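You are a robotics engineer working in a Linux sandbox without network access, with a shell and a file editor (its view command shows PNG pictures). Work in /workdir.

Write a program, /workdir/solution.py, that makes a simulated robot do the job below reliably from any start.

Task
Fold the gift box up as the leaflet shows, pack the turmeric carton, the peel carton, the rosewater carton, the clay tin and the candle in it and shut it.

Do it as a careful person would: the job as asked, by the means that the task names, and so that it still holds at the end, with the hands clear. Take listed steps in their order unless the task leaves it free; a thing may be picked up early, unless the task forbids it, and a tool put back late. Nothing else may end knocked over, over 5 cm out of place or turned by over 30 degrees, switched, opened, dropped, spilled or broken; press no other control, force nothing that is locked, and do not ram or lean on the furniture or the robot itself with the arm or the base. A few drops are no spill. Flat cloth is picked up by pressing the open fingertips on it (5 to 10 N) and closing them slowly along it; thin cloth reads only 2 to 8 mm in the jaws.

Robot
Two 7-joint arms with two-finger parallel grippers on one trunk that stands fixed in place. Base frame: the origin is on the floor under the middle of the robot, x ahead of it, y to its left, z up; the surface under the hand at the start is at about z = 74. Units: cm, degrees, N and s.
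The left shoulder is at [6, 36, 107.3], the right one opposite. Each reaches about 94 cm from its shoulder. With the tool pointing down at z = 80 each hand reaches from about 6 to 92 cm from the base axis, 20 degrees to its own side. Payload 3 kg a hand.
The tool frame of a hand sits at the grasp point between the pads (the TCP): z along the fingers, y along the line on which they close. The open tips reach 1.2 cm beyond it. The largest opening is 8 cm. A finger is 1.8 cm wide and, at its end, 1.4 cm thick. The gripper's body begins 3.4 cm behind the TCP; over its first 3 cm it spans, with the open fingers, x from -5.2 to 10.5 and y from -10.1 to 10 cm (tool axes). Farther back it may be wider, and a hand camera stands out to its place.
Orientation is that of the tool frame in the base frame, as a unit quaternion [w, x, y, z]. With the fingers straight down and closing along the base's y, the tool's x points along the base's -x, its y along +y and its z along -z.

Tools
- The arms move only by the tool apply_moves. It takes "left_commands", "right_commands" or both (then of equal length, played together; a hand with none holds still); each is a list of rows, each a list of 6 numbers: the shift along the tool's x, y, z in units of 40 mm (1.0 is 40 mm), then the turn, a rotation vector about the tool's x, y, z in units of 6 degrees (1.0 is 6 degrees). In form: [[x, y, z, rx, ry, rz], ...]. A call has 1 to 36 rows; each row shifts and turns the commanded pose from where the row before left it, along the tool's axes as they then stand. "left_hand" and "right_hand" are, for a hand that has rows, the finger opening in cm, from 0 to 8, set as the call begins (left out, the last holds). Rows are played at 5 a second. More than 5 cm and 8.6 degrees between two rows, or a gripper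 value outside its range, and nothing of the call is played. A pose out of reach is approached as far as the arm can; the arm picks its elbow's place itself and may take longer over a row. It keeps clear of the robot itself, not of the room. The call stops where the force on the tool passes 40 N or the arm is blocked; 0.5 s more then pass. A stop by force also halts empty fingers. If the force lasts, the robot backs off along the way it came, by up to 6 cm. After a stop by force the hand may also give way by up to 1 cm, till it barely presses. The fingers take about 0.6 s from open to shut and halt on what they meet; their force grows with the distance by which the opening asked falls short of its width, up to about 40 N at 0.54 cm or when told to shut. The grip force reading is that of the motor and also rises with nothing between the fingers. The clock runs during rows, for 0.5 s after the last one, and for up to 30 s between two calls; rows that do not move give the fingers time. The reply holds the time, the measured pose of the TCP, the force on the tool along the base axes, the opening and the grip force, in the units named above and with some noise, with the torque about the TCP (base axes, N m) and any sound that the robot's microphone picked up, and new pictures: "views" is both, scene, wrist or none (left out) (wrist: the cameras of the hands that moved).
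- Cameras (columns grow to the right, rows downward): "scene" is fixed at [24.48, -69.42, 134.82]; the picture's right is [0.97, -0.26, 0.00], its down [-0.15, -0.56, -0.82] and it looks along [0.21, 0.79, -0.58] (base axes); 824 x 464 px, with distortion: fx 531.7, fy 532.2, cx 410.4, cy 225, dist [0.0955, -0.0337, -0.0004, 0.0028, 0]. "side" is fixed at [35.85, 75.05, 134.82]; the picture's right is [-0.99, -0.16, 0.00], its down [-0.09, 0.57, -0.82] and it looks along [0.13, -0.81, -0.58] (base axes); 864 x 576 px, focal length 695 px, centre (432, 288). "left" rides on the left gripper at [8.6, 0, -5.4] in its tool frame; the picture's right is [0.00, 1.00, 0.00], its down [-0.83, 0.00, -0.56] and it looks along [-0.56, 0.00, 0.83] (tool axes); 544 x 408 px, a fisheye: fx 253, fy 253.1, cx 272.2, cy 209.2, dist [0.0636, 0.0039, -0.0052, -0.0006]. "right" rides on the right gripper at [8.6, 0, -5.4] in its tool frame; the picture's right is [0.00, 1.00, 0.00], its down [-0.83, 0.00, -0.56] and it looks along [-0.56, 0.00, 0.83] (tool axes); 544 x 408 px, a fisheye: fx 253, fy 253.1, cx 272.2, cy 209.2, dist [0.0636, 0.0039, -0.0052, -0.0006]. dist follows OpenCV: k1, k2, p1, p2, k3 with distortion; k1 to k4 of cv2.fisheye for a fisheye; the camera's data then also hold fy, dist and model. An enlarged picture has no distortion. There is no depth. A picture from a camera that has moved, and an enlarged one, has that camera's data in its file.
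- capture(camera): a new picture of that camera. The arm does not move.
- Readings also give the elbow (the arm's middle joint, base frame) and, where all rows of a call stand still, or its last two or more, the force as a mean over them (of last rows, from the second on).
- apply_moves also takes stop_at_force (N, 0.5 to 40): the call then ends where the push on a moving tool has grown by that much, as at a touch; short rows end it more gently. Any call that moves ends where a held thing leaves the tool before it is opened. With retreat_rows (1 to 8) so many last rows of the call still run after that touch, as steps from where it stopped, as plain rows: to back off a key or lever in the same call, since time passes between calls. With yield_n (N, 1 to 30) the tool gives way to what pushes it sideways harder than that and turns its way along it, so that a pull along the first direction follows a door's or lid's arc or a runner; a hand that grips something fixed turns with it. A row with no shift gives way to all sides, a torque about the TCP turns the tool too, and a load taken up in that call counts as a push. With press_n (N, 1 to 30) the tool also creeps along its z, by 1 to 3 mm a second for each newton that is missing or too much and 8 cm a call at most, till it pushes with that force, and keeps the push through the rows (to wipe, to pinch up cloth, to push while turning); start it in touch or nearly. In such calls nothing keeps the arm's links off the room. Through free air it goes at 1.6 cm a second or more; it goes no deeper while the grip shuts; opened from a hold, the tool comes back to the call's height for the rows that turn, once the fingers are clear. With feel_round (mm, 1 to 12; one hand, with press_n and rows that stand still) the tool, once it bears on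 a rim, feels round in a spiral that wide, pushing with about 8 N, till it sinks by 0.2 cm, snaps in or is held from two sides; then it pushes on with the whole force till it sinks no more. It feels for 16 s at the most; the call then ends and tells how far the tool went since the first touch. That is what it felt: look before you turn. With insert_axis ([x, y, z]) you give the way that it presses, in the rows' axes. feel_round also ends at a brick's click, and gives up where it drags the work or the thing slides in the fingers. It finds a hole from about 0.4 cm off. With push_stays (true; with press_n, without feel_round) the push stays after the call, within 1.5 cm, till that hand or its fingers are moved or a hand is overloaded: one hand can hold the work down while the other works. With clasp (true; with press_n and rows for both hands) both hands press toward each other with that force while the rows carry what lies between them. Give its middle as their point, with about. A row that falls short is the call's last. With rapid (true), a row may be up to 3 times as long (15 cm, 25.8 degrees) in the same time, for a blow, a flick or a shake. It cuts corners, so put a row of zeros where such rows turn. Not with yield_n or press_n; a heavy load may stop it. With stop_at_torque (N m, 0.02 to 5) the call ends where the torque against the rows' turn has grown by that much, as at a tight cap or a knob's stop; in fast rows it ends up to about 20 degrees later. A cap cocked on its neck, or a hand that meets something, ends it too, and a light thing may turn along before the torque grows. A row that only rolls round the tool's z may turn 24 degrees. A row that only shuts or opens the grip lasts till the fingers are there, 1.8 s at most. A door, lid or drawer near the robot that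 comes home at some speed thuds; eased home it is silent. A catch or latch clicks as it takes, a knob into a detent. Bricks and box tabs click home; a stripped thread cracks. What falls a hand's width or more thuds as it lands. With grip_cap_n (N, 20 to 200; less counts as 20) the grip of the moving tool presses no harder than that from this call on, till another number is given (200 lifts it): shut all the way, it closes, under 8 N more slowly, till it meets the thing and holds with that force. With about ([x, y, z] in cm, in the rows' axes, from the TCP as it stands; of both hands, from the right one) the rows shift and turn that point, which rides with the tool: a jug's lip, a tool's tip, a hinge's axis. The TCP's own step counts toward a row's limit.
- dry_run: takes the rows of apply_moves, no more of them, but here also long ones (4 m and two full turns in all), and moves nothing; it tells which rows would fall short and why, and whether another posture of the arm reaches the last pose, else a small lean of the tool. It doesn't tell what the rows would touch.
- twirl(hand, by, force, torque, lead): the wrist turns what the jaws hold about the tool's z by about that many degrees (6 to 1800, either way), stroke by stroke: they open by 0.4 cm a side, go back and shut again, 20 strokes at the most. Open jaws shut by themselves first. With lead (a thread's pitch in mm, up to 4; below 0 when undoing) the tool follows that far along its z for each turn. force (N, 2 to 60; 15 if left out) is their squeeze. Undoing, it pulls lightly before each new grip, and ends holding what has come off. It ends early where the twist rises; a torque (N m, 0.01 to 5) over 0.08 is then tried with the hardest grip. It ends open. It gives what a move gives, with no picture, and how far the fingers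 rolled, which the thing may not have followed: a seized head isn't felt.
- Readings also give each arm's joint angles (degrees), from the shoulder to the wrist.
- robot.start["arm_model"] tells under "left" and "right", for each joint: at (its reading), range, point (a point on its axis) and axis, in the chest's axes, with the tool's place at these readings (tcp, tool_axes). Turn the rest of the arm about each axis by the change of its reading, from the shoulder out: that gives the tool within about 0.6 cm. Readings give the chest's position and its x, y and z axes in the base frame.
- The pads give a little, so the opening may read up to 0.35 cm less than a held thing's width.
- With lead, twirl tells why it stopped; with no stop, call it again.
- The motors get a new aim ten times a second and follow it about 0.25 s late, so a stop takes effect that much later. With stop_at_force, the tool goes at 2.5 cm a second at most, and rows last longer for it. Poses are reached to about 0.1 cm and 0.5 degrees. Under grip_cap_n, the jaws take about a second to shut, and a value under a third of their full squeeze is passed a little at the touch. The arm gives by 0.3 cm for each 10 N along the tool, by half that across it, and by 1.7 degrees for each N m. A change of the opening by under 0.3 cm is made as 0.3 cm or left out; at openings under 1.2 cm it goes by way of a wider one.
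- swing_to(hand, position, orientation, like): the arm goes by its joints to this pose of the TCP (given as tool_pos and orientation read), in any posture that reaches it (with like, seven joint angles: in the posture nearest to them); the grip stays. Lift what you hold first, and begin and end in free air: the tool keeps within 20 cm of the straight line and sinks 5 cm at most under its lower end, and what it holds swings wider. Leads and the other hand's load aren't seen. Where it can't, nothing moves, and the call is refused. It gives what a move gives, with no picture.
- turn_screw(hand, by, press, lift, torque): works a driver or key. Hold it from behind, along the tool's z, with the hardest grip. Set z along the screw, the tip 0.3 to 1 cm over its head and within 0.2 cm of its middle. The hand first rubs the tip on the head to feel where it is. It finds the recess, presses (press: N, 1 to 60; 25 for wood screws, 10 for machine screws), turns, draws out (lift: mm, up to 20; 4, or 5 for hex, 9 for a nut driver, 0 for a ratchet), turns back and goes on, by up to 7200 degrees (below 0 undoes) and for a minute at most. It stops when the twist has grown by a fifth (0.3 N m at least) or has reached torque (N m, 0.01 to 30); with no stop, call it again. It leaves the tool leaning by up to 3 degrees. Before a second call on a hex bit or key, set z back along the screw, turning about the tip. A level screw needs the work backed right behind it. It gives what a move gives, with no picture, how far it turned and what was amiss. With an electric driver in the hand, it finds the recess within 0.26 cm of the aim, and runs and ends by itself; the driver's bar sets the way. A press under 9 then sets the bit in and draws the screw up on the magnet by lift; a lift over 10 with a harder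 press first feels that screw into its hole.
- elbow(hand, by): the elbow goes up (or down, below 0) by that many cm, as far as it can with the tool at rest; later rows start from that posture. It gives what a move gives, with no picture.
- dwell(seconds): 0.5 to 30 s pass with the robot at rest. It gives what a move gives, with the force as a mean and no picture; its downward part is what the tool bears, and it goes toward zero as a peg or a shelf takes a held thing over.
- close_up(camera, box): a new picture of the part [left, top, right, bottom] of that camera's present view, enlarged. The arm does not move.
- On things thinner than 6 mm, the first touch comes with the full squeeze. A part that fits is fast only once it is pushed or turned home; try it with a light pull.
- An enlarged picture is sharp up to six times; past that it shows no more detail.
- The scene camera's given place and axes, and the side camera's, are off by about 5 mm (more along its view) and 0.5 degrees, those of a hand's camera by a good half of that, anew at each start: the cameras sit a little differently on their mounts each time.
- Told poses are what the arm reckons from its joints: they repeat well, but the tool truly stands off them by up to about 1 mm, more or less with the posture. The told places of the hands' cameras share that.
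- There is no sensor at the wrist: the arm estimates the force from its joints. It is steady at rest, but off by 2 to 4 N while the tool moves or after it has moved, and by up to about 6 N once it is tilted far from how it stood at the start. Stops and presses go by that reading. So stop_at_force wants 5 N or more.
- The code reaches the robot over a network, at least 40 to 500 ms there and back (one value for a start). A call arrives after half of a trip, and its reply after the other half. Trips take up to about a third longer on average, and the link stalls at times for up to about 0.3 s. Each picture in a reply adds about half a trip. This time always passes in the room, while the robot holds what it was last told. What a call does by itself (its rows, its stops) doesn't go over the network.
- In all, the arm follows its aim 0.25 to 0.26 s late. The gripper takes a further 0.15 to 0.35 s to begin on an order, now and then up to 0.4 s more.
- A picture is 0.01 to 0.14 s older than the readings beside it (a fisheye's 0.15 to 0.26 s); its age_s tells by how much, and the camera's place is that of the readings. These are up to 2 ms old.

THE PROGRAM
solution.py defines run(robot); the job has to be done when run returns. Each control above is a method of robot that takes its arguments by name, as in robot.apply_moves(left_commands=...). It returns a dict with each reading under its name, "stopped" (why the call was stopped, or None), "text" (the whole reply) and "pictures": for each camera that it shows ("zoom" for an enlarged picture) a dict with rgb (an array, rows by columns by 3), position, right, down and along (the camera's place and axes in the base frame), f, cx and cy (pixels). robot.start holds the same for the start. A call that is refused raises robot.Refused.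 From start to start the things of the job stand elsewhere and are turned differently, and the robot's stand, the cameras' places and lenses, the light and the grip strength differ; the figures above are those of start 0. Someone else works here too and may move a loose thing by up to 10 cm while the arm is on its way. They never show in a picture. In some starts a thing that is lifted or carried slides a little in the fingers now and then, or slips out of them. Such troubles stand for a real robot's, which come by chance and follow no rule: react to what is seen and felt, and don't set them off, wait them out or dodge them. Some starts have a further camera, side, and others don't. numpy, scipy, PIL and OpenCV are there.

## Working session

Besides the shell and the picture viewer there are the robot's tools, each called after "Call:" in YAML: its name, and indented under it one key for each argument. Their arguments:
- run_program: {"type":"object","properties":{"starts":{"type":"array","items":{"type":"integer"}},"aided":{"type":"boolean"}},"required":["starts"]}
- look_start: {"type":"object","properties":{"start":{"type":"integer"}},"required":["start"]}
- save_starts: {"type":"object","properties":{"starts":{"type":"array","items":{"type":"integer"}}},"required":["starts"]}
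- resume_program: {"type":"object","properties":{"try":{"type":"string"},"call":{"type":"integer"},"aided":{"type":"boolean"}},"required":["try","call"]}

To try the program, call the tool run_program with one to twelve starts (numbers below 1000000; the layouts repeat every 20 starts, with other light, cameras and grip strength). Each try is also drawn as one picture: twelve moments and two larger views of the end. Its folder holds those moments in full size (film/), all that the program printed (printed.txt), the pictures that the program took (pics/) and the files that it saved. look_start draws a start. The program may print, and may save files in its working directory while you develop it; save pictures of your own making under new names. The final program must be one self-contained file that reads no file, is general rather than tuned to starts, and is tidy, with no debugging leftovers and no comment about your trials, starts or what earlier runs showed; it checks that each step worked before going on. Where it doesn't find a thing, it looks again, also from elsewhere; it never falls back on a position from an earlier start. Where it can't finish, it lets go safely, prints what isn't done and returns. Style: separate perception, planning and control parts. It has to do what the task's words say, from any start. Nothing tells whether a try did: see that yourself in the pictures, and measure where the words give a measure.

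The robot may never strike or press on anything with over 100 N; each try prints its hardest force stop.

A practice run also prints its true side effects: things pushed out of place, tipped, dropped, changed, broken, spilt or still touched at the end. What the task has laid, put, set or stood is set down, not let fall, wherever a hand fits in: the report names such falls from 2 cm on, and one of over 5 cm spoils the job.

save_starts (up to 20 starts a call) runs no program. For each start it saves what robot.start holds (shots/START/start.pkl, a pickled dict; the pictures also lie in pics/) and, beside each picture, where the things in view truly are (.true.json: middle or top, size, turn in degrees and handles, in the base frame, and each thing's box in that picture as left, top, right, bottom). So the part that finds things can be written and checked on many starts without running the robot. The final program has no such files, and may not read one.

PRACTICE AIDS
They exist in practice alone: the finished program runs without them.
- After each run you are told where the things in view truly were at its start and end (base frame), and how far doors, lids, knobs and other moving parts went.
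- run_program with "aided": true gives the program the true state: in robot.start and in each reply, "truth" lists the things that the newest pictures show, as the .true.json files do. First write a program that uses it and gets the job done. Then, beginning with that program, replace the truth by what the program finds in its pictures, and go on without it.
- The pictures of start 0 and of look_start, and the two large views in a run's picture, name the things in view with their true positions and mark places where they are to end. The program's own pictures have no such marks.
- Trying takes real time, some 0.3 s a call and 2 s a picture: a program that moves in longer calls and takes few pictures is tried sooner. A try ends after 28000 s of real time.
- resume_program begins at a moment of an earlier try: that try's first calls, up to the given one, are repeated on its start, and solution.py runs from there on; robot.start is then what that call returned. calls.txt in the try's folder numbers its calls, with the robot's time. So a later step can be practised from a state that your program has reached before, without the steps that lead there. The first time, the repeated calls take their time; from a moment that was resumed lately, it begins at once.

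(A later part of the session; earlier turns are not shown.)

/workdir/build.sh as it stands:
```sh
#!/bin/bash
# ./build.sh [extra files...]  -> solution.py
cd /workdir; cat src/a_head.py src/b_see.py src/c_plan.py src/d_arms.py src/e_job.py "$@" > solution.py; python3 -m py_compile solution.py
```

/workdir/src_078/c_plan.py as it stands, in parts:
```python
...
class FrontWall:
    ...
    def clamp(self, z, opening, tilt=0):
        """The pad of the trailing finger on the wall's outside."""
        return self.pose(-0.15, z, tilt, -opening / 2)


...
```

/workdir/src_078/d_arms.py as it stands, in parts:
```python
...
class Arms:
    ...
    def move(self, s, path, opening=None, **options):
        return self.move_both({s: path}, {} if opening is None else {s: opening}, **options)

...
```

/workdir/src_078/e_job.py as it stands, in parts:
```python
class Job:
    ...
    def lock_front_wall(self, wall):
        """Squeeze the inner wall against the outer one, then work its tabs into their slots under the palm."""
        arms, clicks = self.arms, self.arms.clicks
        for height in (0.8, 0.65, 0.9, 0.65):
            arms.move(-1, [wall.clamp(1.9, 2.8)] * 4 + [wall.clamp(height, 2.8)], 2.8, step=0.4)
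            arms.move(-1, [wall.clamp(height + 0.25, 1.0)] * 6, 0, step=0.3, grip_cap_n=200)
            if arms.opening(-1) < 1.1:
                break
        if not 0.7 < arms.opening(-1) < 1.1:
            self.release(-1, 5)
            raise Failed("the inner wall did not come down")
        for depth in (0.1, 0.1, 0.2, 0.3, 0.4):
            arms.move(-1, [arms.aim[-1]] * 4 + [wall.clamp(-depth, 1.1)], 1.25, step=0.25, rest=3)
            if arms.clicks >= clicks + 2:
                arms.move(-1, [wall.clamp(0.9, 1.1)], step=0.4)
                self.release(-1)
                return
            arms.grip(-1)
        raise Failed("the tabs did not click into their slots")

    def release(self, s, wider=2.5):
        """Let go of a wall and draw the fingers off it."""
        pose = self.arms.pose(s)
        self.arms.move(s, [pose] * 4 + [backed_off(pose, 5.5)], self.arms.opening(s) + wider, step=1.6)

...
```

```bash
cd /workdir && r=runs/082_start1317; grep "lock_front_wall" $r/log.txt | sed 's/<roll_front_wall//' | cut -c1-190; grep -o "^\[[0-9]* [0-9]*s\] [a-z_]*.* wt=[0-9]*\( \|$\)" $r/log.txt | sed -E 's/^\[([0-9]+) [0-9]+s\] ([a-z_]+).* wt=([0-9]+).*/\1:\2=\3/' | tr '\n' ' '; echo; grep "^==" $r/log.txt; python3 - <<'E'
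a=[l.split() for l in open('/workdir/runs/081_start1317/calls.txt')]
b=[l.split() for l in open('/workdir/runs/082_start1317/calls.txt')]
def show(c,lo,hi):
    print(' '.join(f"{c[i][0]}:{c[i][3][:3]}{float(c[i][1])-float(c[i-1][1]):.1f}" for i in range(lo,hi)))
show(a,60,260); print(); show(b,60,260)
E
```

```text
[200 513s] lock_front_wall:1718 R t(-6.10 -3.78 1.10) e(-0.04 -0.02 0.15) F(-2 -0 6) o2.76 | iw=56
[201 515s] lock_front_wall:1719 R t(-7.06 -3.80 1.21) e(-0.00 -0.02 0.01) F(-0 -1 -0) o0.9 | lfe=90 wt=71 iw=109
[202 518s] lock_front_wall:1726 R t(-6.86 -3.83 0.72) e(0.02 0.02 0.67) F(-2 -6 23) o1.21 | iw=108
[203 521s] lock_front_wall:1731 R t(-6.98 -3.84 0.67) e(0.01 0.03 0.62) F(-3 -7 25) o0.93 | rs=89 wt=78 iw=103
[204 524s] lock_front_wall:1726 R t(-6.99 -3.75 0.67) e(0.01 0.02 0.62) F(-1 -1 0) o1.21 | fw=90 iw=101
[205 527s] lock_front_wall:1731 R t(-7.09 -3.78 0.67) e(0.01 0.01 0.62) F(-1 -0 0) o0.93 | box(40.9 -1.4 74.2)y-8t0 wt=79
[206 529s] lock_front_wall:1726 R t(-6.94 -3.84 0.49) e(0.05 0.03 0.54) F(-1 -3 18) o1.24 | wt=90 iw=90 heard: click, click
[207 530s] lock_front_wall:1728 R t(-6.98 -3.83 1.03) e(0.02 0.05 -0.02) F(-1 -0 -0) o1.21 |
[208 532s] release:1737<lock_front_wall R t(-6.96 -3.81 6.47) e(0.00 0.01 -0.06) F(-0 0 -1) o3.72 |
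178:raise_front_wall=5 179:raise_front_wall=7 180:raise_front_wall=1 193:roll_front_wall=4 194:roll_front_wall=77 195:roll_front_wall=92 196:roll_front_wall=95 198:clear_hand=96 199:roll_front_wall=98 201:lock_front_wall=71 203:lock_front_wall=78 205:lock_front_wall=79 206:lock_front_wall=90 219:release=89 242:release=88 
== 0 find the blank and the things (after call 0)
== 1 lay the blank ready (after call 12)
== 2 fold the sides up (after call 67)
== 3 fold the ears in (after call 120)
== 4 roll and lock the front wall (after call 167)
== 5 draw the box nearer (after call 211)
== 6 fold the back wall and the flap (after call 222)
== 7 fold the wings (after call 245)
== 8 set the box ready for packing (after call 299)
== 9 pack the turmeric carton (after call 310)
== 10 pack the peel carton (after call 325)
== 11 pack the rosewater carton (after call 351)
== 12 pack the clay tin (after call 364)
== 13 pack the candle (after call 379)
== 14 check the packed box (after call 392)
== 15 shut the lid (after call 395)
== 16 take the hands away (after call 410)
61:app2.2 62:app4.3 63:app1.1 64:app6.1 65:app2.5 66:app6.9 67:app3.3 68:app3.8 69:dwe6.7 70:app2.6 71:app2.1 72:app1.7 73:app3.3 74:cap0.2 75:cap0.3 76:swi1.5 77:app3.3 78:cap0.2 79:app2.4 80:app4.7 81:app4.2 82:app1.1 83:app2.9 84:app1.9 85:app3.9 86:app4.1 87:app2.1 88:app4.4 89:app1.1 90:app6.1 91:app2.5 92:app6.9 93:app1.3 94:app3.3 95:app3.8 96:dwe6.6 97:app2.6 98:app2.1 99:app1.7 100:app3.3 101:cap0.2 102:cap0.3 103:swi1.4 104:app7.5 105:cap0.2 106:app2.4 107:app5.5 108:app1.3 109:app5.7 110:dwe4.7 111:app2.3 112:app2.5 113:app1.1 114:app2.5 115:app4.4 116:app1.3 117:app6.3 118:dwe4.6 119:app2.3 120:app2.5 121:app1.2 122:app2.4 123:app3.8 124:cap0.2 125:cap0.3 126:swi1.4 127:app7.4 128:cap0.1 129:app2.5 130:app6.1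 131:app1.3 132:app5.9 133:dwe4.7 134:app2.4 135:app2.3 136:app1.2 137:app2.5 138:app4.3 139:app1.3 140:app5.7 141:dwe4.7 142:app2.3 143:app2.5 144:app1.2 145:app2.6 146:app3.9 147:cap0.2 148:cap0.3 149:swi1.3 150:app6.1 151:cap0.2 152:app1.6 153:app2.7 154:app2.3 155:app1.1 156:app1.5 157:app2.8 158:app2.3 159:app1.9 160:app6.5 161:app3.5 162:app2.3 163:app4.1 164:cap0.2 165:cap0.3 166:swi1.3 167:app4.6 168:cap0.2 169:app1.6 170:app1.9 171:app2.3 172:app1.1 173:app5.0 174:app4.7 175:app4.5 176:app1.3 177:app1.9 178:app2.3 179:app3.9 180:app3.2 181:app2.1 182:app2.5 183:app3.1 184:app1.1 185:app2.9 186:app3.2 187:cap0.1 188:cap0.3 189:swi1.4 190:swi1.8 191:app4.1 192:cap0.2 193:app1.4 194:app2.5 195:app2.5 196:app2.3 197:app5.2 198:cap0.2 199:cap0.3 200:app4.7 201:cap0.2 202:app1.6 203:app2.7 204:app3.9 205:app1.5 206:app1.6 207:app1.5 208:app1.8 209:app5.8 210:app1.8 211:app1.5 212:app1.3 213:app1.4 214:app1.3 215:app2.5 216:app6.7 217:app2.3 218:app2.3 219:app2.3 220:app4.0 221:cap0.2 222:cap0.4 223:app3.4 224:cap0.2 225:app8.0 226:app2.2 227:app4.5 228:app4.1 229:app2.9 230:app1.9 231:app4.0 232:app4.1 233:app1.9 234:app4.1 235:app1.1 236:app6.1 237:app2.5 238:app3.8 239:app3.3 240:app4.2 241:dwe6.6 242:app2.7 243:app2.7 244:app1.2 245:app5.1 246:app3.9 247:app1.3 248:cap0.2 249:cap0.3 250:swi1.3 251:swi1.4 252:app3.5 253:cap0.2 254:app4.7 255:app4.3 256:app4.1 257:app3.0 258:app1.8 259:app4.0 260:app1.1

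61:app7.9 62:app0.9 63:app1.3 64:app2.3 65:app3.5 66:cap0.2 67:cap0.4 68:swi1.5 69:app3.7 70:cap0.3 71:app2.4 72:app4.3 73:app4.1 74:app3.0 75:app1.9 76:app3.9 77:app4.1 78:app2.1 79:app4.3 80:app1.1 81:app6.1 82:app2.6 83:app6.9 84:app3.3 85:app3.7 86:dwe6.7 87:app2.5 88:app2.2 89:app1.7 90:app3.3 91:cap0.2 92:cap0.2 93:swi1.5 94:app3.3 95:cap0.2 96:app2.5 97:app4.9 98:app4.1 99:app2.9 100:app1.9 101:app3.9 102:app1.1 103:app4.1 104:app2.2 105:app4.3 106:app1.0 107:app6.1 108:app2.5 109:app6.8 110:app1.2 111:app3.3 112:app3.8 113:dwe6.6 114:app2.5 115:app2.1 116:app1.7 117:app3.3 118:app1.3 119:cap0.3 120:cap0.3 121:swi1.4 122:app7.6 123:cap0.2 124:app2.5 125:app5.5 126:app1.4 127:app5.8 128:dwe4.7 129:app2.3 130:app2.5 131:app1.2 132:app2.6 133:app4.3 134:app1.3 135:app6.3 136:dwe4.7 137:app2.5 138:app2.3 139:app1.1 140:app2.5 141:app3.7 142:app1.3 143:cap0.2 144:cap0.4 145:swi1.5 146:app6.8 147:cap0.1 148:app2.5 149:app6.1 150:app1.3 151:app5.7 152:dwe4.7 153:app2.3 154:app2.5 155:app1.1 156:app2.5 157:app4.3 158:app1.6 159:app6.2 160:dwe4.7 161:app2.3 162:app2.3 163:app1.1 164:app2.5 165:app3.9 166:cap0.2 167:cap0.3 168:swi1.3 169:app6.0 170:cap0.2 171:app1.6 172:app2.9 173:app2.5 174:app1.1 175:app1.5 176:app2.7 177:app2.3 178:app1.9 179:app6.6 180:app3.5 181:app2.3 182:app4.1 183:cap0.2 184:cap0.3 185:swi1.3 186:app4.7 187:cap0.3 188:app1.6 189:app1.9 190:app2.6 191:app1.2 192:app5.3 193:app4.4 194:app4.5 195:app1.4 196:app1.9 197:app2.3 198:app4.0 199:app2.5 200:app2.1 201:app2.5 202:app3.1 203:app2.5 204:app3.2 205:app2.5 206:app2.3 207:app1.3 208:app2.3 209:app3.2 210:cap0.2 211:cap0.3 212:swi1.4 213:swi1.3 214:app3.9 215:cap0.2 216:app1.5 217:app2.7 218:app2.3 219:app2.3 220:app4.5 221:cap0.2 222:cap0.3 223:app4.9 224:cap0.2 225:app1.6 226:app2.5 227:app3.9 228:app1.5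 229:app1.5 230:app1.5 231:app1.7 232:app5.9 233:app1.7 234:app1.5 235:app1.4 236:app1.5 237:app1.3 238:app2.4 239:app6.7 240:app2.3 241:app2.3 242:app2.3 243:app4.0 244:cap0.2 245:cap0.3 246:app3.5 247:cap0.1 248:app8.1 249:app2.2 250:app4.3 251:app4.1 252:app2.9 253:app2.0 254:app3.9 255:app1.1 256:app4.3 257:app1.9 258:app4.1 259:app6.1 260:app2.5
```

```bash
cd /workdir && python3 - <<'E'
p='src/e_job.py'; s=open(p).read()
old='''                arms.move(-1, [wall.clamp(0.9, 1.1)], step=0.4)
                self.release(-1)
'''
new='''                arms.move(-1, [wall.clamp(-0.35, 1.1)] * 4 + [wall.clamp(0.9, 1.1)], step=0.3)  # seats the wall's top
                self.release(-1)
'''
assert s.count(old)==1
open(p,'w').write(s.replace(old,new))
E
awk 'length>120' src/*.py; ./dv.sh 079_start21 4 5
```

```text
resume 079_start21 call 122
```

Call:
resume_program:
  try: "079_start21"
  call: 122
  aided: true

```text
start 21: the program ran to its end; ended at 427 s after 51 calls; force stops 0; side effects: none; picture: runs/083_start21/film.png
truly, at the start (base frame, cm): gift box middle [37.3, 1.0, 74.1], turned -106.0 degrees; turmeric carton middle [46.4, 21.2, 74.9], turned 1.0 degrees; gift box inside top [37.4, 0.9, 74.3], turned -106.0 degrees; peel carton middle [33.0, 26.4, 74.9], turned 62.0 degrees; rosewater carton middle [49.2, 30.7, 74.9], turned 16.0 degrees; clay tin middle [38.4, -21.9, 74.8], turned -73.0 degrees; candle middle [55.4, -25.6, 74.8], turned -81.0 degrees; gift box right lid wing middle [53.3, -13.6, 74.1], turned to 0.0 degrees (shut 90.0, open 0.0); gift box lid flap middle [64.1, -6.8, 74.1], turned to 0.0 degrees (shut 90.0, open 0.0); gift box lid middle [55.6, -4.3, 74.1], turned to 0.0 degrees (shut 90.0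, open 0.0); gift box right back ear middle [43.7, -11.9, 74.1], turned to 0.0 degrees (shut 90.0, open 0.0); gift box back wall middle [46.7, -1.7, 74.1], turned to -0.0 degrees (shut 90.0, open 0.0); gift box left lid wing middle [58.6, 4.7, 74.1], turned to 0.0 degrees (shut 90.0, open 0.0); dish lid middle [52.5, 58.5, 75.4], turned -90.0 degrees; gift box right side middle [34.3, -9.2, 74.1], turned to 0.0 degrees (shut 90.0, open 0.0); loofah pad middle [42.5, 55.5, 74.5], turned -90.0 degrees
truly, at the end (base frame, cm): gift box middle [35.0, -1.0, 74.2], turned -96.0 degrees; turmeric carton middle [46.4, 21.2, 74.9], turned 1.0 degrees; gift box inside top [35.2, -1.0, 74.3], turned -96.0 degrees; peel carton middle [33.0, 26.4, 74.9], turned 62.0 degrees; rosewater carton middle [49.2, 30.7, 74.9], turned 16.0 degrees; clay tin middle [38.4, -21.9, 74.8], turned -73.0 degrees; candle middle [55.4, -25.6, 74.8], turned -81.0 degrees; gift box left back ear middle [42.9, 3.7, 76.6], turned to 85.0 degrees (shut 90.0, open 0.0); gift box left side middle [35.9, 7.2, 76.6], turned to 89.2 degrees (shut 90.0, open 0.0); gift box right back ear middle [41.7, -7.2, 76.6], turned to 85.1 degrees (shut 90.0, open 0.0); gift box right side middle [34.2, -9.1, 76.6], turned to 89.6 degrees (shut 90.0, open 0.0); gift box right lid wing middle [53.3, -12.5, 74.2], turned to 0.0 degrees (shut 90.0, open 0.0); gift box left lid wing middle [55.3, 6.5, 74.2], turned to 0.3 degrees (shut 90.0, open 0.0); gift box left front ear middle [28.5, 5.0, 76.6], turned to 89.6 degrees (shut 90.0, open 0.0); gift box back wall middle [44.8, -2.0, 74.2], turned to 0.0 degrees (shut 90.0, open 0.0); gift box wall top middle [28.0, -0.2, 79.0], turned to 89.7 degrees (shut 90.0, open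 0.0)
truly, parts that move: gift box right lid wing turns from 90 (shut) to 0 (open) degrees: 0 at the start, 0 to 0 on the way, 0 at the end; gift box lid flap turns from 90 (shut) to 0 (open) degrees: 0 at the start, 0 to 0 on the way, 0 at the end; gift box lid turns from 90 (shut) to 0 (open) degrees: 0 at the start, 0 to 0.7 on the way, -0 at the end; gift box right back ear turns from 90 (shut) to 0 (open) degrees: 0 at the start, -46.4 to 148.1 on the way, 85.1 at the end; gift box back wall turns from 90 (shut) to 0 (open) degrees: -0 at the start, -0.3 to 7.5 on the way, 0 at the end; gift box left lid wing turns from 90 (shut) to 0 (open) degrees: 0 at the start, 0 to 0.3 on the way, 0.3 at the end; gift box right side turns from 90 (shut) to 0 (open) degrees: 0 at the start, 0 to 151.2 on the way, 89.6 at the end; gift box left side turns from 90 (shut) to 0 (open) degrees: -0 at the start, -0 to 148.9 on the way, 89.2 at the end
The box is folded, packed and shut.
calls 173 time None
```

```bash
cd /workdir && grep "lock_front_wall" runs/083_start21/log.txt | sed 's/<roll_front_wall//' | cut -c1-170; cp -r src src_083; ./build.sh; awk 'length>120' solution.py; grep -n -i "truth\|debug\|pickle\|open(\|start [0-9]\|trial\|earlier run" solution.py; grep -n "print(" solution.py; python3 -m pyflakes solution.py 2>&1 | head; sed -n 1,110p solution.py
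```

```text
[156 394s] lock_front_wall:1718 R t(-6.16 -3.76 1.08) e(-0.04 0.07 0.13) F(-3 -0 3) o2.72 | fw=90 iw=58
[157 396s] lock_front_wall:1719 R t(-7.07 -3.74 1.15) e(-0.04 -0.02 -0.05) F(1 -0 -1) o0.93 | ls=88 wt=73 iw=107
[158 399s] lock_front_wall:1726 R t(-6.98 -3.74 0.59) e(-0.01 -0.02 0.54) F(-2 -4 12) o1.28 | wt=82 iw=97 heard: click, click
[159 401s] lock_front_wall:1728 R t(-7.03 -3.74 1.00) e(-0.05 -0.02 -0.05) F(3 -1 -1) o1.22 | wt=90 iw=89
[160 404s] release:1737<lock_front_wall R t(-7.09 -3.73 6.45) e(-0.06 0.01 -0.05) F(0 0 -2) o3.71 |
1937:            print(f"Stopped: {failure}. Not done: " + "; ".join(what for what, _ in steps[number:]))
1939:    print("The box is folded, packed and shut.")
python3.13: No module named pyflakes
"""Fold a die-cut gift box, pack five things into it and shut it.

Lengths are in cm, angles in degrees, forces in N. The box frame has its origin
on the table under the middle of the box's floor, u toward the lid, v to the
left of that and z up. A side s is +1 for the left and -1 for the right.
"""
import contextlib
import math
import re
from collections import namedtuple

import cv2
import numpy as np
from scipy import ndimage
from scipy.optimize import least_squares
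from scipy.spatial.transform import Rotation

# ======================================================================= geometry

TABLE_Z = 74.0
HAND = {1: "left", -1: "right"}
U, V, UP = np.eye(3)


class Failed(Exception):
    """A step did not work."""


def sin(deg):
    return math.sin(math.radians(deg))


def cos(deg):
    return math.cos(math.radians(deg))


def wrap(deg, period=360):
    return (deg + period / 2) % period - period / 2


def unit(vector):
    vector = np.asarray(vector, float)
    return vector / np.linalg.norm(vector)


def turn(axis, deg):
    """Rotation matrix about an axis."""
    return cv2.Rodrigues(unit(axis) * math.radians(deg))[0]


def rotation_vector(R):
    return np.degrees(Rotation.from_matrix(R).as_rotvec())


def axes(z, x):
    """Orientation with this z axis and the x axis nearest to x."""
    z = unit(z)
    x = unit(x - z * (x @ z))
    return np.column_stack([x, np.cross(z, x), z])


def lean(toward, deg):
    """Direction of fingers that point down while the wrist leans toward a side."""
    return -UP * cos(deg) - unit(toward) * sin(deg)


class Frame:
    """A place and heading on the table, and for what doesn't lie flat a tip about x and y."""

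    def __init__(self, x, y, heading, z=TABLE_Z, *tip):
        self.x, self.y, self.heading, self.tip = x, y, wrap(heading), tip
        self.origin = np.array([x, y, z], float)
        self.R = turn(UP, heading)
        if tip:
            self.R = cv2.Rodrigues(np.radians([*tip, 0]))[0] @ self.R

    def world(self, points):
        return self.origin + np.asarray(points, float) @ self.R.T

    def local(self, points):
        return (np.asarray(points, float) - self.origin) @ self.R

    def offset(self, other):
        """How far and by how many degrees another frame stands off this one."""
        return math.hypot(other.x - self.x, other.y - self.y), abs(wrap(other.heading - self.heading))

    def tool(self, point, fingers, closing, camera, spot=(0, 0, 1.2)):
        """Tool pose that puts a spot of the hand at a point of this frame.

        The fingers point along `fingers` and close along `closing`, the hand's
        camera stands on the side `camera`. The spot is measured from the TCP
        toward the camera, along `closing` and along the fingers.
        """
        z = unit(fingers)
        y = unit(closing - z * (closing @ z))
        x = np.cross(y, z)
        if x @ camera < 0:
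            x = -x
        tcp = np.asarray(point, float) - spot[0] * x - spot[1] * y - spot[2] * z
        return self.world(tcp), axes(self.R @ z, self.R @ x)


# The blank. Each panel: name, parent, a point of its crease, the direction in
# which it lies from the crease when flat, and its outline (u, v) when flat. The
# floor's angle is that by which the whole box is rocked back toward its lid.
CARD = 0.3
HALF_U, HALF_V = 7.4, 8.15
SIDE_HEIGHT, EAR_U = 4.82, 7.06
BACK_HEIGHT, LID_LENGTH, FLAP_LENGTH = 4.8, 13.78, 4.0
WING_V, WING_WIDTH = 7.7, 4.05
```

Call:
run_program:
  starts: [2001,2104,2205,2306,2408,2510,2617,2713,2818,2902,3015,3109]

```text
start 2001: the program ran to its end; ended at 946 s after 394 calls; force stops 0; side effects: none; picture: runs/084_start2001/film.png
truly, at the start (base frame, cm): gift box middle [37.3, 1.0, 74.1], turned -106.0 degrees; turmeric carton middle [46.4, 21.2, 74.9], turned 1.0 degrees; gift box inside top [37.4, 1.0, 74.3], turned -106.0 degrees; peel carton middle [32.9, 26.4, 74.9], turned 62.0 degrees; rosewater carton middle [49.2, 30.7, 74.9], turned 16.0 degrees; clay tin middle [38.4, -21.9, 74.8], turned -73.0 degrees; candle middle [55.5, -25.6, 74.8], turned -81.0 degrees; gift box left side middle [40.2, 11.2, 74.1], turned to -0.0 degrees (shut 90.0, open 0.0); gift box left back ear middle [49.6, 8.4, 74.1], turned to 0.0 degrees (shut 90.0, open 0.0); gift box right lid wing middle [53.3, -13.6, 74.1], turned to 0.0 degrees (shut 90.0, open 0.0); gift box lid middle [55.6, -4.3, 74.1], turned to 0.0 degrees (shut 90.0, open 0.0); gift box left front ear middle [30.6, 13.9, 74.1], turned to -0.0 degrees (shut 90.0, open 0.0); gift box right back ear middle [43.7, -11.8, 74.1], turned to 0.0 degrees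 (shut 90.0, open 0.0); gift box lid flap middle [64.1, -6.8, 74.1], turned to 0.0 degrees (shut 90.0, open 0.0); gift box back wall middle [46.7, -1.7, 74.1], turned to -0.0 degrees (shut 90.0, open 0.0); gift box left lid wing middle [58.6, 4.7, 74.1], turned to 0.0 degrees (shut 90.0, open 0.0)
truly, at the end (base frame, cm): gift box middle [45.0, 2.0, 74.1], turned -108.0 degrees; turmeric carton middle [43.3, 5.6, 75.2], turned -18.0 degrees; gift box inside top [45.1, 2.0, 74.3], turned -108.0 degrees; peel carton middle [48.9, 3.9, 75.2], turned 162.0 degrees; rosewater carton middle [44.5, -1.2, 75.2], turned -108.0 degrees; clay tin middle [41.0, 0.2, 75.1], turned -138.0 degrees; candle middle [48.3, -2.1, 75.1], turned -145.0 degrees; gift box left lid wing middle [47.7, 9.1, 77.4], turned to 95.2 degrees (shut 90.0, open 0.0); gift box left side middle [47.5, 9.7, 76.6], turned to 90.9 degrees (shut 90.0, open 0.0); gift box left front ear middle [39.8, 9.1, 76.5], turned to 89.6 degrees (shut 90.0, open 0.0); gift box right lid wing middle [43.0, -5.3, 77.3], turned to 93.7 degrees (shut 90.0, open 0.0); gift box right back ear middle [50.0, -5.4, 76.6], turned to 89.4 degrees (shut 90.0, open 0.0); gift box right side middle [42.4, -5.8, 76.6], turned to 89.1 degrees (shut 90.0, open 0.0); gift box wall top middle [38.2, 4.2, 79.0], turned to 87.4 degrees (shut 90.0, open 0.0); gift box lid middle [45.7, 1.8, 79.2], turned to 91.0 degrees (shut 90.0, open 0.0); gift box left back ear middle [53.4, 5.0, 76.5], turned to 89.5 degrees (shut 90.0, open 0.0)
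truly, parts that move: gift box left side turns from 90 (shut) to 0 (open) degrees: -0 at the start, -0 to 150.8 on the way, 90.9 at the end; gift box left back ear turns from 90 (shut) to 0 (open) degrees: 0 at the start, -45 to 147.1 on the way, 89.5 at the end; gift box right lid wing turns from 90 (shut) to 0 (open) degrees: 0 at the start, 0 to 160.6 on the way, 93.7 at the end; gift box lid turns from 90 (shut) to 0 (open) degrees: 0 at the start, -0.7 to 91 on the way, 91 at the end; gift box left front ear turns from 90 (shut) to 0 (open) degrees: -0 at the start, -45 to 145.5 on the way, 89.6 at the end; gift box right back ear turns from 90 (shut) to 0 (open) degrees: 0 at the start, -39.8 to 148.2 on the way, 89.4 at the end; gift box lid flap turns from 90 (shut) to 0 (open) degrees: 0 at the start, 0 to 104.8 on the way, 88.3 at the end; gift box back wall turns from 90 (shut) to 0 (open) degrees: -0 at the start, -0.1 to 38.4 on the way, 32.8 at the end
The box is folded, packed and shut.

start 2104: the program ran to its end; ended at 1007 s after 396 calls; force stops 0; side effects: none; picture: runs/084_start2104/film.png
truly, at the start (base frame, cm): gift box middle [41.0, -0.3, 74.1], turned -103.0 degrees; turmeric carton middle [55.4, 15.5, 74.9], turned -69.0 degrees; gift box inside top [41.1, -0.3, 74.3], turned -103.0 degrees; peel carton middle [49.4, 26.0, 74.9], turned 19.0 degrees; rosewater carton middle [41.0, 19.1, 74.9], turned 56.0 degrees; clay tin middle [56.5, -21.1, 74.8], turned -142.0 degrees; candle middle [32.1, -18.3, 74.8], turned 134.0 degrees; gift box right lid wing middle [57.8, -13.8, 74.1], turned to 0.0 degrees (shut 90.0, open 0.0); gift box right back ear middle [48.2, -12.7, 74.1], turned to 0.0 degrees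 (shut 90.0, open 0.0); gift box lid middle [59.6, -4.4, 74.1], turned to 0.0 degrees (shut 90.0, open 0.0); gift box lid flap middle [68.3, -6.4, 74.1], turned to 0.0 degrees (shut 90.0, open 0.0); gift box back wall middle [50.5, -2.4, 74.1], turned to -0.0 degrees (shut 90.0, open 0.0); gift box right side middle [38.7, -10.6, 74.1], turned to -0.0 degrees (shut 90.0, open 0.0); gift box left back ear middle [52.8, 7.9, 74.1], turned to 0.0 degrees (shut 90.0, open 0.0); gift box left side middle [43.2, 10.0, 74.1], turned to -0.0 degrees (shut 90.0, open 0.0); gift box left lid wing middle [62.0, 4.8, 74.1], turned to 0.0 degrees (shut 90.0, open 0.0)
truly, at the end (base frame, cm): gift box middle [45.1, 2.1, 74.1], turned -108.0 degrees; turmeric carton middle [43.4, 5.8, 75.2], turned -18.0 degrees; gift box inside top [45.2, 2.1, 74.3], turned -108.0 degrees; peel carton middle [49.2, 3.9, 75.2], turned -18.0 degrees; rosewater carton middle [44.6, -1.0, 75.2], turned 72.0 degrees; clay tin middle [41.1, 0.4, 75.1], turned 145.0 degrees; candle middle [48.4, -2.0, 75.1], turned 62.0 degrees; gift box left lid wing middle [47.8, 9.2, 77.4], turned to 94.5 degrees (shut 90.0, open 0.0); gift box left side middle [47.6, 9.9, 76.6], turned to 89.9 degrees (shut 90.0, open 0.0); gift box left front ear middle [40.0, 9.3, 76.6], turned to 89.6 degrees (shut 90.0, open 0.0); gift box right lid wing middle [43.1, -5.2, 77.4], turned to 93.2 degrees (shut 90.0, open 0.0); gift box right back ear middle [50.1, -5.3, 76.6], turned to 89.4 degrees (shut 90.0, open 0.0); gift box right side middle [42.6, -5.7, 76.6], turned to 89.3 degrees (shut 90.0, open 0.0); gift box wall top middle [38.3, 4.3, 79.0], turned to 87.8 degrees (shut 90.0, open 0.0); gift box lid middle [45.8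, 1.9, 79.2], turned to 90.6 degrees (shut 90.0, open 0.0); gift box left back ear middle [53.5, 5.1, 76.5], turned to 89.4 degrees (shut 90.0, open 0.0)
truly, parts that move: gift box right lid wing turns from 90 (shut) to 0 (open) degrees: 0 at the start, 0 to 159.5 on the way, 93.2 at the end; gift box right back ear turns from 90 (shut) to 0 (open) degrees: 0 at the start, -47.6 to 148.3 on the way, 89.4 at the end; gift box lid turns from 90 (shut) to 0 (open) degrees: 0 at the start, -0.6 to 90.6 on the way, 90.6 at the end; gift box lid flap turns from 90 (shut) to 0 (open) degrees: 0 at the start, 0 to 105 on the way, 88.6 at the end; gift box back wall turns from 90 (shut) to 0 (open) degrees: -0 at the start, -0.3 to 38.1 on the way, 33.1 at the end; gift box right side turns from 90 (shut) to 0 (open) degrees: -0 at the start, -0 to 151.5 on the way, 89.3 at the end; gift box left back ear turns from 90 (shut) to 0 (open) degrees: 0 at the start, -46.4 to 148.1 on the way, 89.4 at the end; gift box left side turns from 90 (shut) to 0 (open) degrees: -0 at the start, -0 to 151.2 on the way, 89.9 at the end
The box is folded, packed and shut.

start 2205: the program ran to its end; ended at 966 s after 411 calls; force stops 0; side effects: none; picture: runs/084_start2205/film.png
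truly, at the start (base frame, cm): gift box middle [45.4, -1.7, 74.1], turned -82.0 degrees; turmeric carton middle [50.8, 23.8, 74.9], turned 115.0 degrees; gift box inside top [45.5, -1.7, 74.3], turned -82.0 degrees; peel carton middle [34.7, 24.2, 74.9], turned 78.0 degrees; rosewater carton middle [29.8, 16.3, 74.9], turned 2.0 degrees; clay tin middle [49.5, -20.5, 74.8], turned 38.0 degrees; candle middle [61.8, -22.3, 74.8], turned -109.0 degrees; gift box left back ear middle [53.6, 10.0, 74.1], turned to 0.0 degrees (shut 90.0, open 0.0); gift box right side middle [46.8, -12.2, 74.1], turned to -0.0 degrees (shut 90.0, open 0.0); gift box left lid wing middle [63.4, 10.3, 74.1], turned to 0.0 degrees (shut 90.0, open 0.0); gift box right back ear middle [56.4, -10.9, 74.1], turned to 0.0 degrees (shut 90.0, open 0.0); gift box left side middle [44.0, 8.7, 74.1], turned to -0.0 degrees (shut 90.0, open 0.0); gift box right front ear middle [36.9, -13.5, 74.1], turned to -0.0 degrees (shut 90.0, open 0.0); gift box back wall middle [55.1, -0.4, 74.1], turned to -0.0 degrees (shut 90.0, open 0.0); gift box right lid wing middle [65.9, -8.6, 74.1], turned to 0.0 degrees (shut 90.0, open 0.0); gift box front wall middle [35.6, -3.0, 74.1], turned to -0.0 degrees (shut 90.0, open 0.0)
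truly, at the end (base frame, cm): gift box middle [45.0, 1.9, 74.1], turned -108.0 degrees; turmeric carton middle [43.5, 5.7, 75.2], turned 162.0 degrees; gift box inside top [45.2, 1.9, 74.3], turned -108.0 degrees; peel carton middle [49.3, 3.8, 75.2], turned 162.0 degrees; rosewater carton middle [44.6, -1.2, 75.2], turned -108.0 degrees; clay tin middle [41.0, 0.2, 75.1], turned -32.0 degrees; candle middle [48.3, -2.2, 75.1], turned -170.0 degrees; gift box left lid wing middle [47.7, 9.0, 77.3], turned to 93.8 degrees (shut 90.0, open 0.0); gift box left side middle [47.5, 9.7, 76.6], turned to 89.2 degrees (shut 90.0, open 0.0); gift box left front ear middle [39.9, 9.1, 76.6], turned to 89.6 degrees (shut 90.0, open 0.0); gift box right lid wing middle [43.0, -5.4, 77.3], turned to 93.7 degrees (shut 90.0, open 0.0); gift box right back ear middle [50.1, -5.5, 76.6], turned to 89.4 degrees (shut 90.0, open 0.0); gift box right side middle [42.5, -5.8, 76.6], turned to 89.8 degrees (shut 90.0, open 0.0); gift box wall top middle [38.2, 4.1, 79.0], turned to 87.9 degrees (shut 90.0, open 0.0); gift box left back ear middle [53.4, 5.0, 76.6], turned to 89.4 degrees (shut 90.0, open 0.0); gift box lid middle [45.7, 1.7, 79.1], turned to 91.1 degrees (shut 90.0, open 0.0)
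truly, parts that move: gift box left back ear turns from 90 (shut) to 0 (open) degrees: 0 at the start, -42.5 to 146.9 on the way, 89.4 at the end; gift box right side turns from 90 (shut) to 0 (open) degrees: -0 at the start, -0 to 152.2 on the way, 89.8 at the end; gift box left lid wing turns from 90 (shut) to 0 (open) degrees: 0 at the start, 0 to 160.9 on the way, 93.8 at the end; gift box right back ear turns from 90 (shut) to 0 (open) degrees: 0 at the start, -50.2 to 149 on the way, 89.4 at the end; gift box left side turns from 90 (shut) to 0 (open) degrees: -0 at the start, -0 to 150.2 on the way, 89.2 at the end; gift box right front ear turns from 90 (shut) to 0 (open) degrees: -0 at the start, -50.3 to 148.4 on the way, 89.6 at the end; gift box back wall turns from 90 (shut) to 0 (open) degrees: -0 at the start, -0.4 to 38.9 on the way, 33.6 at the end; gift box right lid wing turns from 90 (shut) to 0 (open) degrees: 0 at the start, 0 to 160.9 on the way, 93.7 at the end
The box is folded, packed and shut.

start 2306: the program ran to its end; ended at 1002 s after 383 calls; force stops 0; side effects: none; picture: runs/084_start2306/film.png
truly, at the start (base frame, cm): gift box middle [43.6, -4.9, 74.1], turned -110.0 degrees; turmeric carton middle [28.7, 16.6, 74.9], turned -65.0 degrees; gift box inside top [43.7, -5.0, 74.3], turned -110.0 degrees; peel carton middle [63.9, 6.2, 74.9], turned 140.0 degrees; rosewater carton middle [41.1, 25.8, 74.9], turned -5.0 degrees; clay tin middle [50.6, -28.1, 74.8], turned -95.0 degrees; candle middle [51.9, -37.3, 74.8], turned 170.0 degrees; gift box right back ear middle [49.1, -18.2, 74.1], turned to 0.0 degrees (shut 90.0, open 0.0); gift box right side middle [39.9, -14.8, 74.1], turned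 to -0.0 degrees (shut 90.0, open 0.0); gift box right lid wing middle [58.5, -20.5, 74.1], turned to 0.0 degrees (shut 90.0, open 0.0); gift box back wall middle [52.8, -8.3, 74.1], turned to -0.0 degrees (shut 90.0, open 0.0); gift box left back ear middle [56.4, 1.6, 74.1], turned to 0.0 degrees (shut 90.0, open 0.0); gift box right front ear middle [30.5, -11.4, 74.1], turned to -0.0 degrees (shut 90.0, open 0.0); gift box lid middle [61.5, -11.5, 74.1], turned to 0.0 degrees (shut 90.0, open 0.0); gift box left lid wing middle [65.1, -2.7, 74.1], turned to 0.0 degrees (shut 90.0, open 0.0); gift box left side middle [47.2, 5.0, 74.1], turned to -0.0 degrees (shut 90.0, open 0.0)
truly, at the end (base frame, cm): gift box middle [45.2, 2.0, 74.1], turned -108.0 degrees; turmeric carton middle [43.6, 5.7, 75.2], turned -19.0 degrees; gift box inside top [45.3, 2.0, 74.3], turned -108.0 degrees; peel carton middle [49.4, 3.8, 75.2], turned 162.0 degrees; rosewater carton middle [44.8, -1.1, 75.2], turned -108.0 degrees; clay tin middle [41.2, 0.4, 75.1], turned -162.0 degrees; candle middle [48.4, -2.1, 75.1], turned 103.0 degrees; gift box left lid wing middle [47.9, 9.1, 77.4], turned to 93.4 degrees (shut 90.0, open 0.0); gift box left side middle [47.7, 9.8, 76.6], turned to 89.7 degrees (shut 90.0, open 0.0); gift box left front ear middle [40.1, 9.2, 76.6], turned to 89.6 degrees (shut 90.0, open 0.0); gift box right lid wing middle [43.2, -5.3, 77.4], turned to 92.9 degrees (shut 90.0, open 0.0); gift box right back ear middle [50.2, -5.4, 76.6], turned to 89.4 degrees (shut 90.0, open 0.0); gift box right side middle [42.6, -5.7, 76.6], turned to 89.2 degrees (shut 90.0, open 0.0); gift box wall top middle [38.4, 4.3, 79.0], turned to 87.1 degrees (shut 90.0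, open 0.0); gift box lid middle [45.9, 1.8, 79.2], turned to 90.9 degrees (shut 90.0, open 0.0); gift box left back ear middle [53.6, 5.0, 76.6], turned to 89.4 degrees (shut 90.0, open 0.0)
truly, parts that move: gift box right back ear turns from 90 (shut) to 0 (open) degrees: 0 at the start, -42.2 to 148.2 on the way, 89.4 at the end; gift box right side turns from 90 (shut) to 0 (open) degrees: -0 at the start, -0 to 150.1 on the way, 89.2 at the end; gift box right lid wing turns from 90 (shut) to 0 (open) degrees: 0 at the start, 0 to 159 on the way, 92.9 at the end; gift box back wall turns from 90 (shut) to 0 (open) degrees: -0 at the start, -0 to 38.3 on the way, 33.5 at the end; gift box left back ear turns from 90 (shut) to 0 (open) degrees: 0 at the start, -48 to 147.2 on the way, 89.4 at the end; gift box right front ear turns from 90 (shut) to 0 (open) degrees: -0 at the start, -42.2 to 149.7 on the way, 89.6 at the end; gift box lid turns from 90 (shut) to 0 (open) degrees: 0 at the start, -0.8 to 90.9 on the way, 90.9 at the end; gift box left lid wing turns from 90 (shut) to 0 (open) degrees: 0 at the start, 0 to 159.6 on the way, 93.4 at the end
The box is folded, packed and shut.

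start 2408: the program ran to its end; ended at 1203 s after 454 calls; force stops 0; side effects: none; picture: runs/084_start2408/film.png
truly, at the start (base frame, cm): gift box middle [55.3, -5.7, 74.1], turned 78.0 degrees; turmeric carton middle [29.4, 23.0, 74.9], turned -116.0 degrees; gift box inside top [55.1, -5.7, 74.3], turned 78.0 degrees; peel carton middle [43.1, 24.5, 74.9], turned -35.0 degrees; rosewater carton middle [51.8, 15.8, 74.9], turned -41.0 degrees; clay tin middle [48.2, -28.8, 74.8], turned -133.0 degrees; candle middle [38.8, -20.8, 74.8], turned -159.0 degrees; gift box left front ear middle [62.9, -18.1, 74.1], turned to -0.0 degrees (shut 90.0, open 0.0); gift box left side middle [53.1, -16.1, 74.1], turned to -0.0 degrees (shut 90.0, open 0.0); dish lid middle [52.5, 53.5, 75.4], turned -90.0 degrees; loofah pad middle [42.5, 50.5, 74.5], turned -90.0 degrees; gift box front wall middle [64.9, -7.7, 74.1], turned to -0.0 degrees (shut 90.0, open 0.0); gift box wall top middle [67.6, -8.3, 74.1], turned to -0.0 degrees (shut 90.0, open 0.0); gift box inner wall middle [70.2, -8.9, 74.1], turned to 0.0 degrees (shut 90.0, open 0.0); gift box left back ear middle [43.5, -14.1, 74.1], turned to 0.0 degrees (shut 90.0, open 0.0); gift box right back ear middle [47.9, 6.6, 74.1], turned to 0.0 degrees (shut 90.0, open 0.0)
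truly, at the end (base frame, cm): gift box middle [45.0, 2.1, 74.1], turned -108.0 degrees; turmeric carton middle [43.5, 5.6, 75.2], turned -18.0 degrees; gift box inside top [45.2, 2.0, 74.3], turned -108.0 degrees; peel carton middle [49.3, 3.7, 75.2], turned -18.0 degrees; rosewater carton middle [44.7, -1.2, 75.2], turned -108.0 degrees; clay tin middle [41.1, 0.2, 75.1], turned 164.0 degrees; candle middle [48.4, -2.1, 75.1], turned 135.0 degrees; gift box left lid wing middle [47.7, 9.2, 77.3], turned to 93.2 degrees (shut 90.0, open 0.0); gift box left side middle [47.6, 9.8, 76.6], turned to 89.2 degrees (shut 90.0, open 0.0); gift box left front ear middle [39.9, 9.2, 76.6], turned to 89.6 degrees (shut 90.0, open 0.0); gift box right lid wing middle [43.1, -5.3, 77.3], turned to 93.2 degrees (shut 90.0, open 0.0); gift box right back ear middle [50.1, -5.3, 76.6], turned to 89.4 degrees (shut 90.0, open 0.0); gift box right side middle [42.5, -5.7, 76.6], turned to 89.1 degrees (shut 90.0, open 0.0); gift box wall top middle [38.3, 4.2, 79.0], turned to 87.8 degrees (shut 90.0, open 0.0); gift box lid middle [45.7, 1.8, 79.1], turned to 91.3 degrees (shut 90.0, open 0.0); gift box left back ear middle [53.5, 5.1, 76.6], turned to 89.4 degrees (shut 90.0, open 0.0)
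truly, parts that move: gift box left front ear turns from 90 (shut) to 0 (open) degrees: -0 at the start, -40.1 to 149.9 on the way, 89.6 at the end; gift box left side turns from 90 (shut) to 0 (open) degrees: -0 at the start, -0 to 149.6 on the way, 89.2 at the end; gift box front wall turns from 90 (shut) to 0 (open) degrees: -0 at the start, -0 to 90.4 on the way, 89.4 at the end; gift box wall top turns from 90 (shut) to 0 (open) degrees: -0 at the start, -0 to 97.7 on the way, 87.8 at the end; gift box inner wall turns from 90 (shut) to 0 (open) degrees: 0 at the start, 0 to 106 on the way, 91.3 at the end; gift box left back ear turns from 90 (shut) to 0 (open) degrees: 0 at the start, -40.1 to 146.9 on the way, 89.4 at the end; gift box right back ear turns from 90 (shut) to 0 (open) degrees: 0 at the start, -46.8 to 147.7 on the way, 89.4 at the end; gift box left lid wing turns from 90 (shut) to 0 (open) degrees: 0 at the start, 0 to 159.3 on the way, 93.2 at the end
The box is folded, packed and shut.

start 2510: the program ran to its end; ended at 933 s after 391 calls; force stops 1, the hardest at 43 N; side effects: none; picture: runs/084_start2510/film.png
truly, at the start (base frame, cm): gift box middle [44.2, -1.8, 74.1], turned -106.0 degrees; turmeric carton middle [41.7, 31.3, 74.9], turned 96.0 degrees; gift box inside top [44.3, -1.9, 74.3], turned -106.0 degrees; peel carton middle [45.2, 21.4, 74.9], turned 70.0 degrees; rosewater carton middle [32.2, 23.8, 74.9], turned -128.0 degrees; clay tin middle [30.3, -17.3, 74.8], turned -6.0 degrees; candle middle [42.2, -20.9, 74.8], turned -163.0 degrees; gift box right back ear middle [50.7, -14.6, 74.1], turned to 0.0 degrees (shut 90.0, open 0.0); gift box right side middle [41.3, -12.0, 74.1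], turned to -0.0 degrees (shut 90.0, open 0.0); gift box right lid wing middle [60.3, -16.2, 74.1], turned to 0.0 degrees (shut 90.0, open 0.0); gift box back wall middle [53.6, -4.5, 74.1], turned to -0.0 degrees (shut 90.0, open 0.0); gift box lid middle [62.6, -7.0, 74.1], turned to 0.0 degrees (shut 90.0, open 0.0); gift box right front ear middle [31.7, -9.3, 74.1], turned to -0.0 degrees (shut 90.0, open 0.0); gift box lid flap middle [71.1, -9.4, 74.1], turned to 0.0 degrees (shut 90.0, open 0.0); gift box front wall middle [34.7, 0.9, 74.1], turned to -0.0 degrees (shut 90.0, open 0.0); gift box left back ear middle [56.4, 5.7, 74.1], turned to 0.0 degrees (shut 90.0, open 0.0)
truly, at the end (base frame, cm): gift box middle [45.0, 2.1, 74.1], turned -108.0 degrees; turmeric carton middle [43.7, 5.7, 75.2], turned 162.0 degrees; gift box inside top [45.2, 2.1, 74.3], turned -108.0 degrees; peel carton middle [49.4, 4.0, 75.2], turned 162.0 degrees; rosewater carton middle [44.7, -1.0, 75.2], turned -108.0 degrees; clay tin middle [41.2, 0.4, 75.1], turned -80.0 degrees; candle middle [48.4, -2.0, 75.1], turned 128.0 degrees; gift box left lid wing middle [47.7, 9.3, 77.4], turned to 92.9 degrees (shut 90.0, open 0.0); gift box left side middle [47.6, 9.9, 76.6], turned to 88.9 degrees (shut 90.0, open 0.0); gift box left front ear middle [39.9, 9.3, 76.6], turned to 89.6 degrees (shut 90.0, open 0.0); gift box right lid wing middle [43.0, -5.2, 77.4], turned to 92.9 degrees (shut 90.0, open 0.0); gift box right back ear middle [50.1, -5.3, 76.6], turned to 89.4 degrees (shut 90.0, open 0.0); gift box right side middle [42.5, -5.7, 76.6], turned to 89.1 degrees (shut 90.0, open 0.0); gift box wall top middle [38.3, 4.3, 79.0], turned to 79.8 degrees (shut 90.0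, open 0.0); gift box lid middle [45.7, 1.9, 79.2], turned to 90.4 degrees (shut 90.0, open 0.0); gift box left back ear middle [53.5, 5.2, 76.6], turned to 89.4 degrees (shut 90.0, open 0.0)
truly, parts that move: gift box right back ear turns from 90 (shut) to 0 (open) degrees: 0 at the start, -48.7 to 147.9 on the way, 89.4 at the end; gift box right side turns from 90 (shut) to 0 (open) degrees: -0 at the start, -0 to 151.8 on the way, 89.1 at the end; gift box right lid wing turns from 90 (shut) to 0 (open) degrees: 0 at the start, 0 to 159.2 on the way, 92.9 at the end; gift box back wall turns from 90 (shut) to 0 (open) degrees: -0 at the start, -0.1 to 38.7 on the way, 33.3 at the end; gift box lid turns from 90 (shut) to 0 (open) degrees: 0 at the start, -0.6 to 90.5 on the way, 90.4 at the end; gift box right front ear turns from 90 (shut) to 0 (open) degrees: -0 at the start, -48.7 to 149 on the way, 89.6 at the end; gift box lid flap turns from 90 (shut) to 0 (open) degrees: 0 at the start, 0 to 105 on the way, 88.7 at the end; gift box front wall turns from 90 (shut) to 0 (open) degrees: -0 at the start, -0.1 to 90.4 on the way, 89.5 at the end
The box is folded, packed and shut.

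start 2617: the program ran to its end; ended at 993 s after 396 calls; force stops 0; side effects: none; picture: runs/084_start2617/film.png
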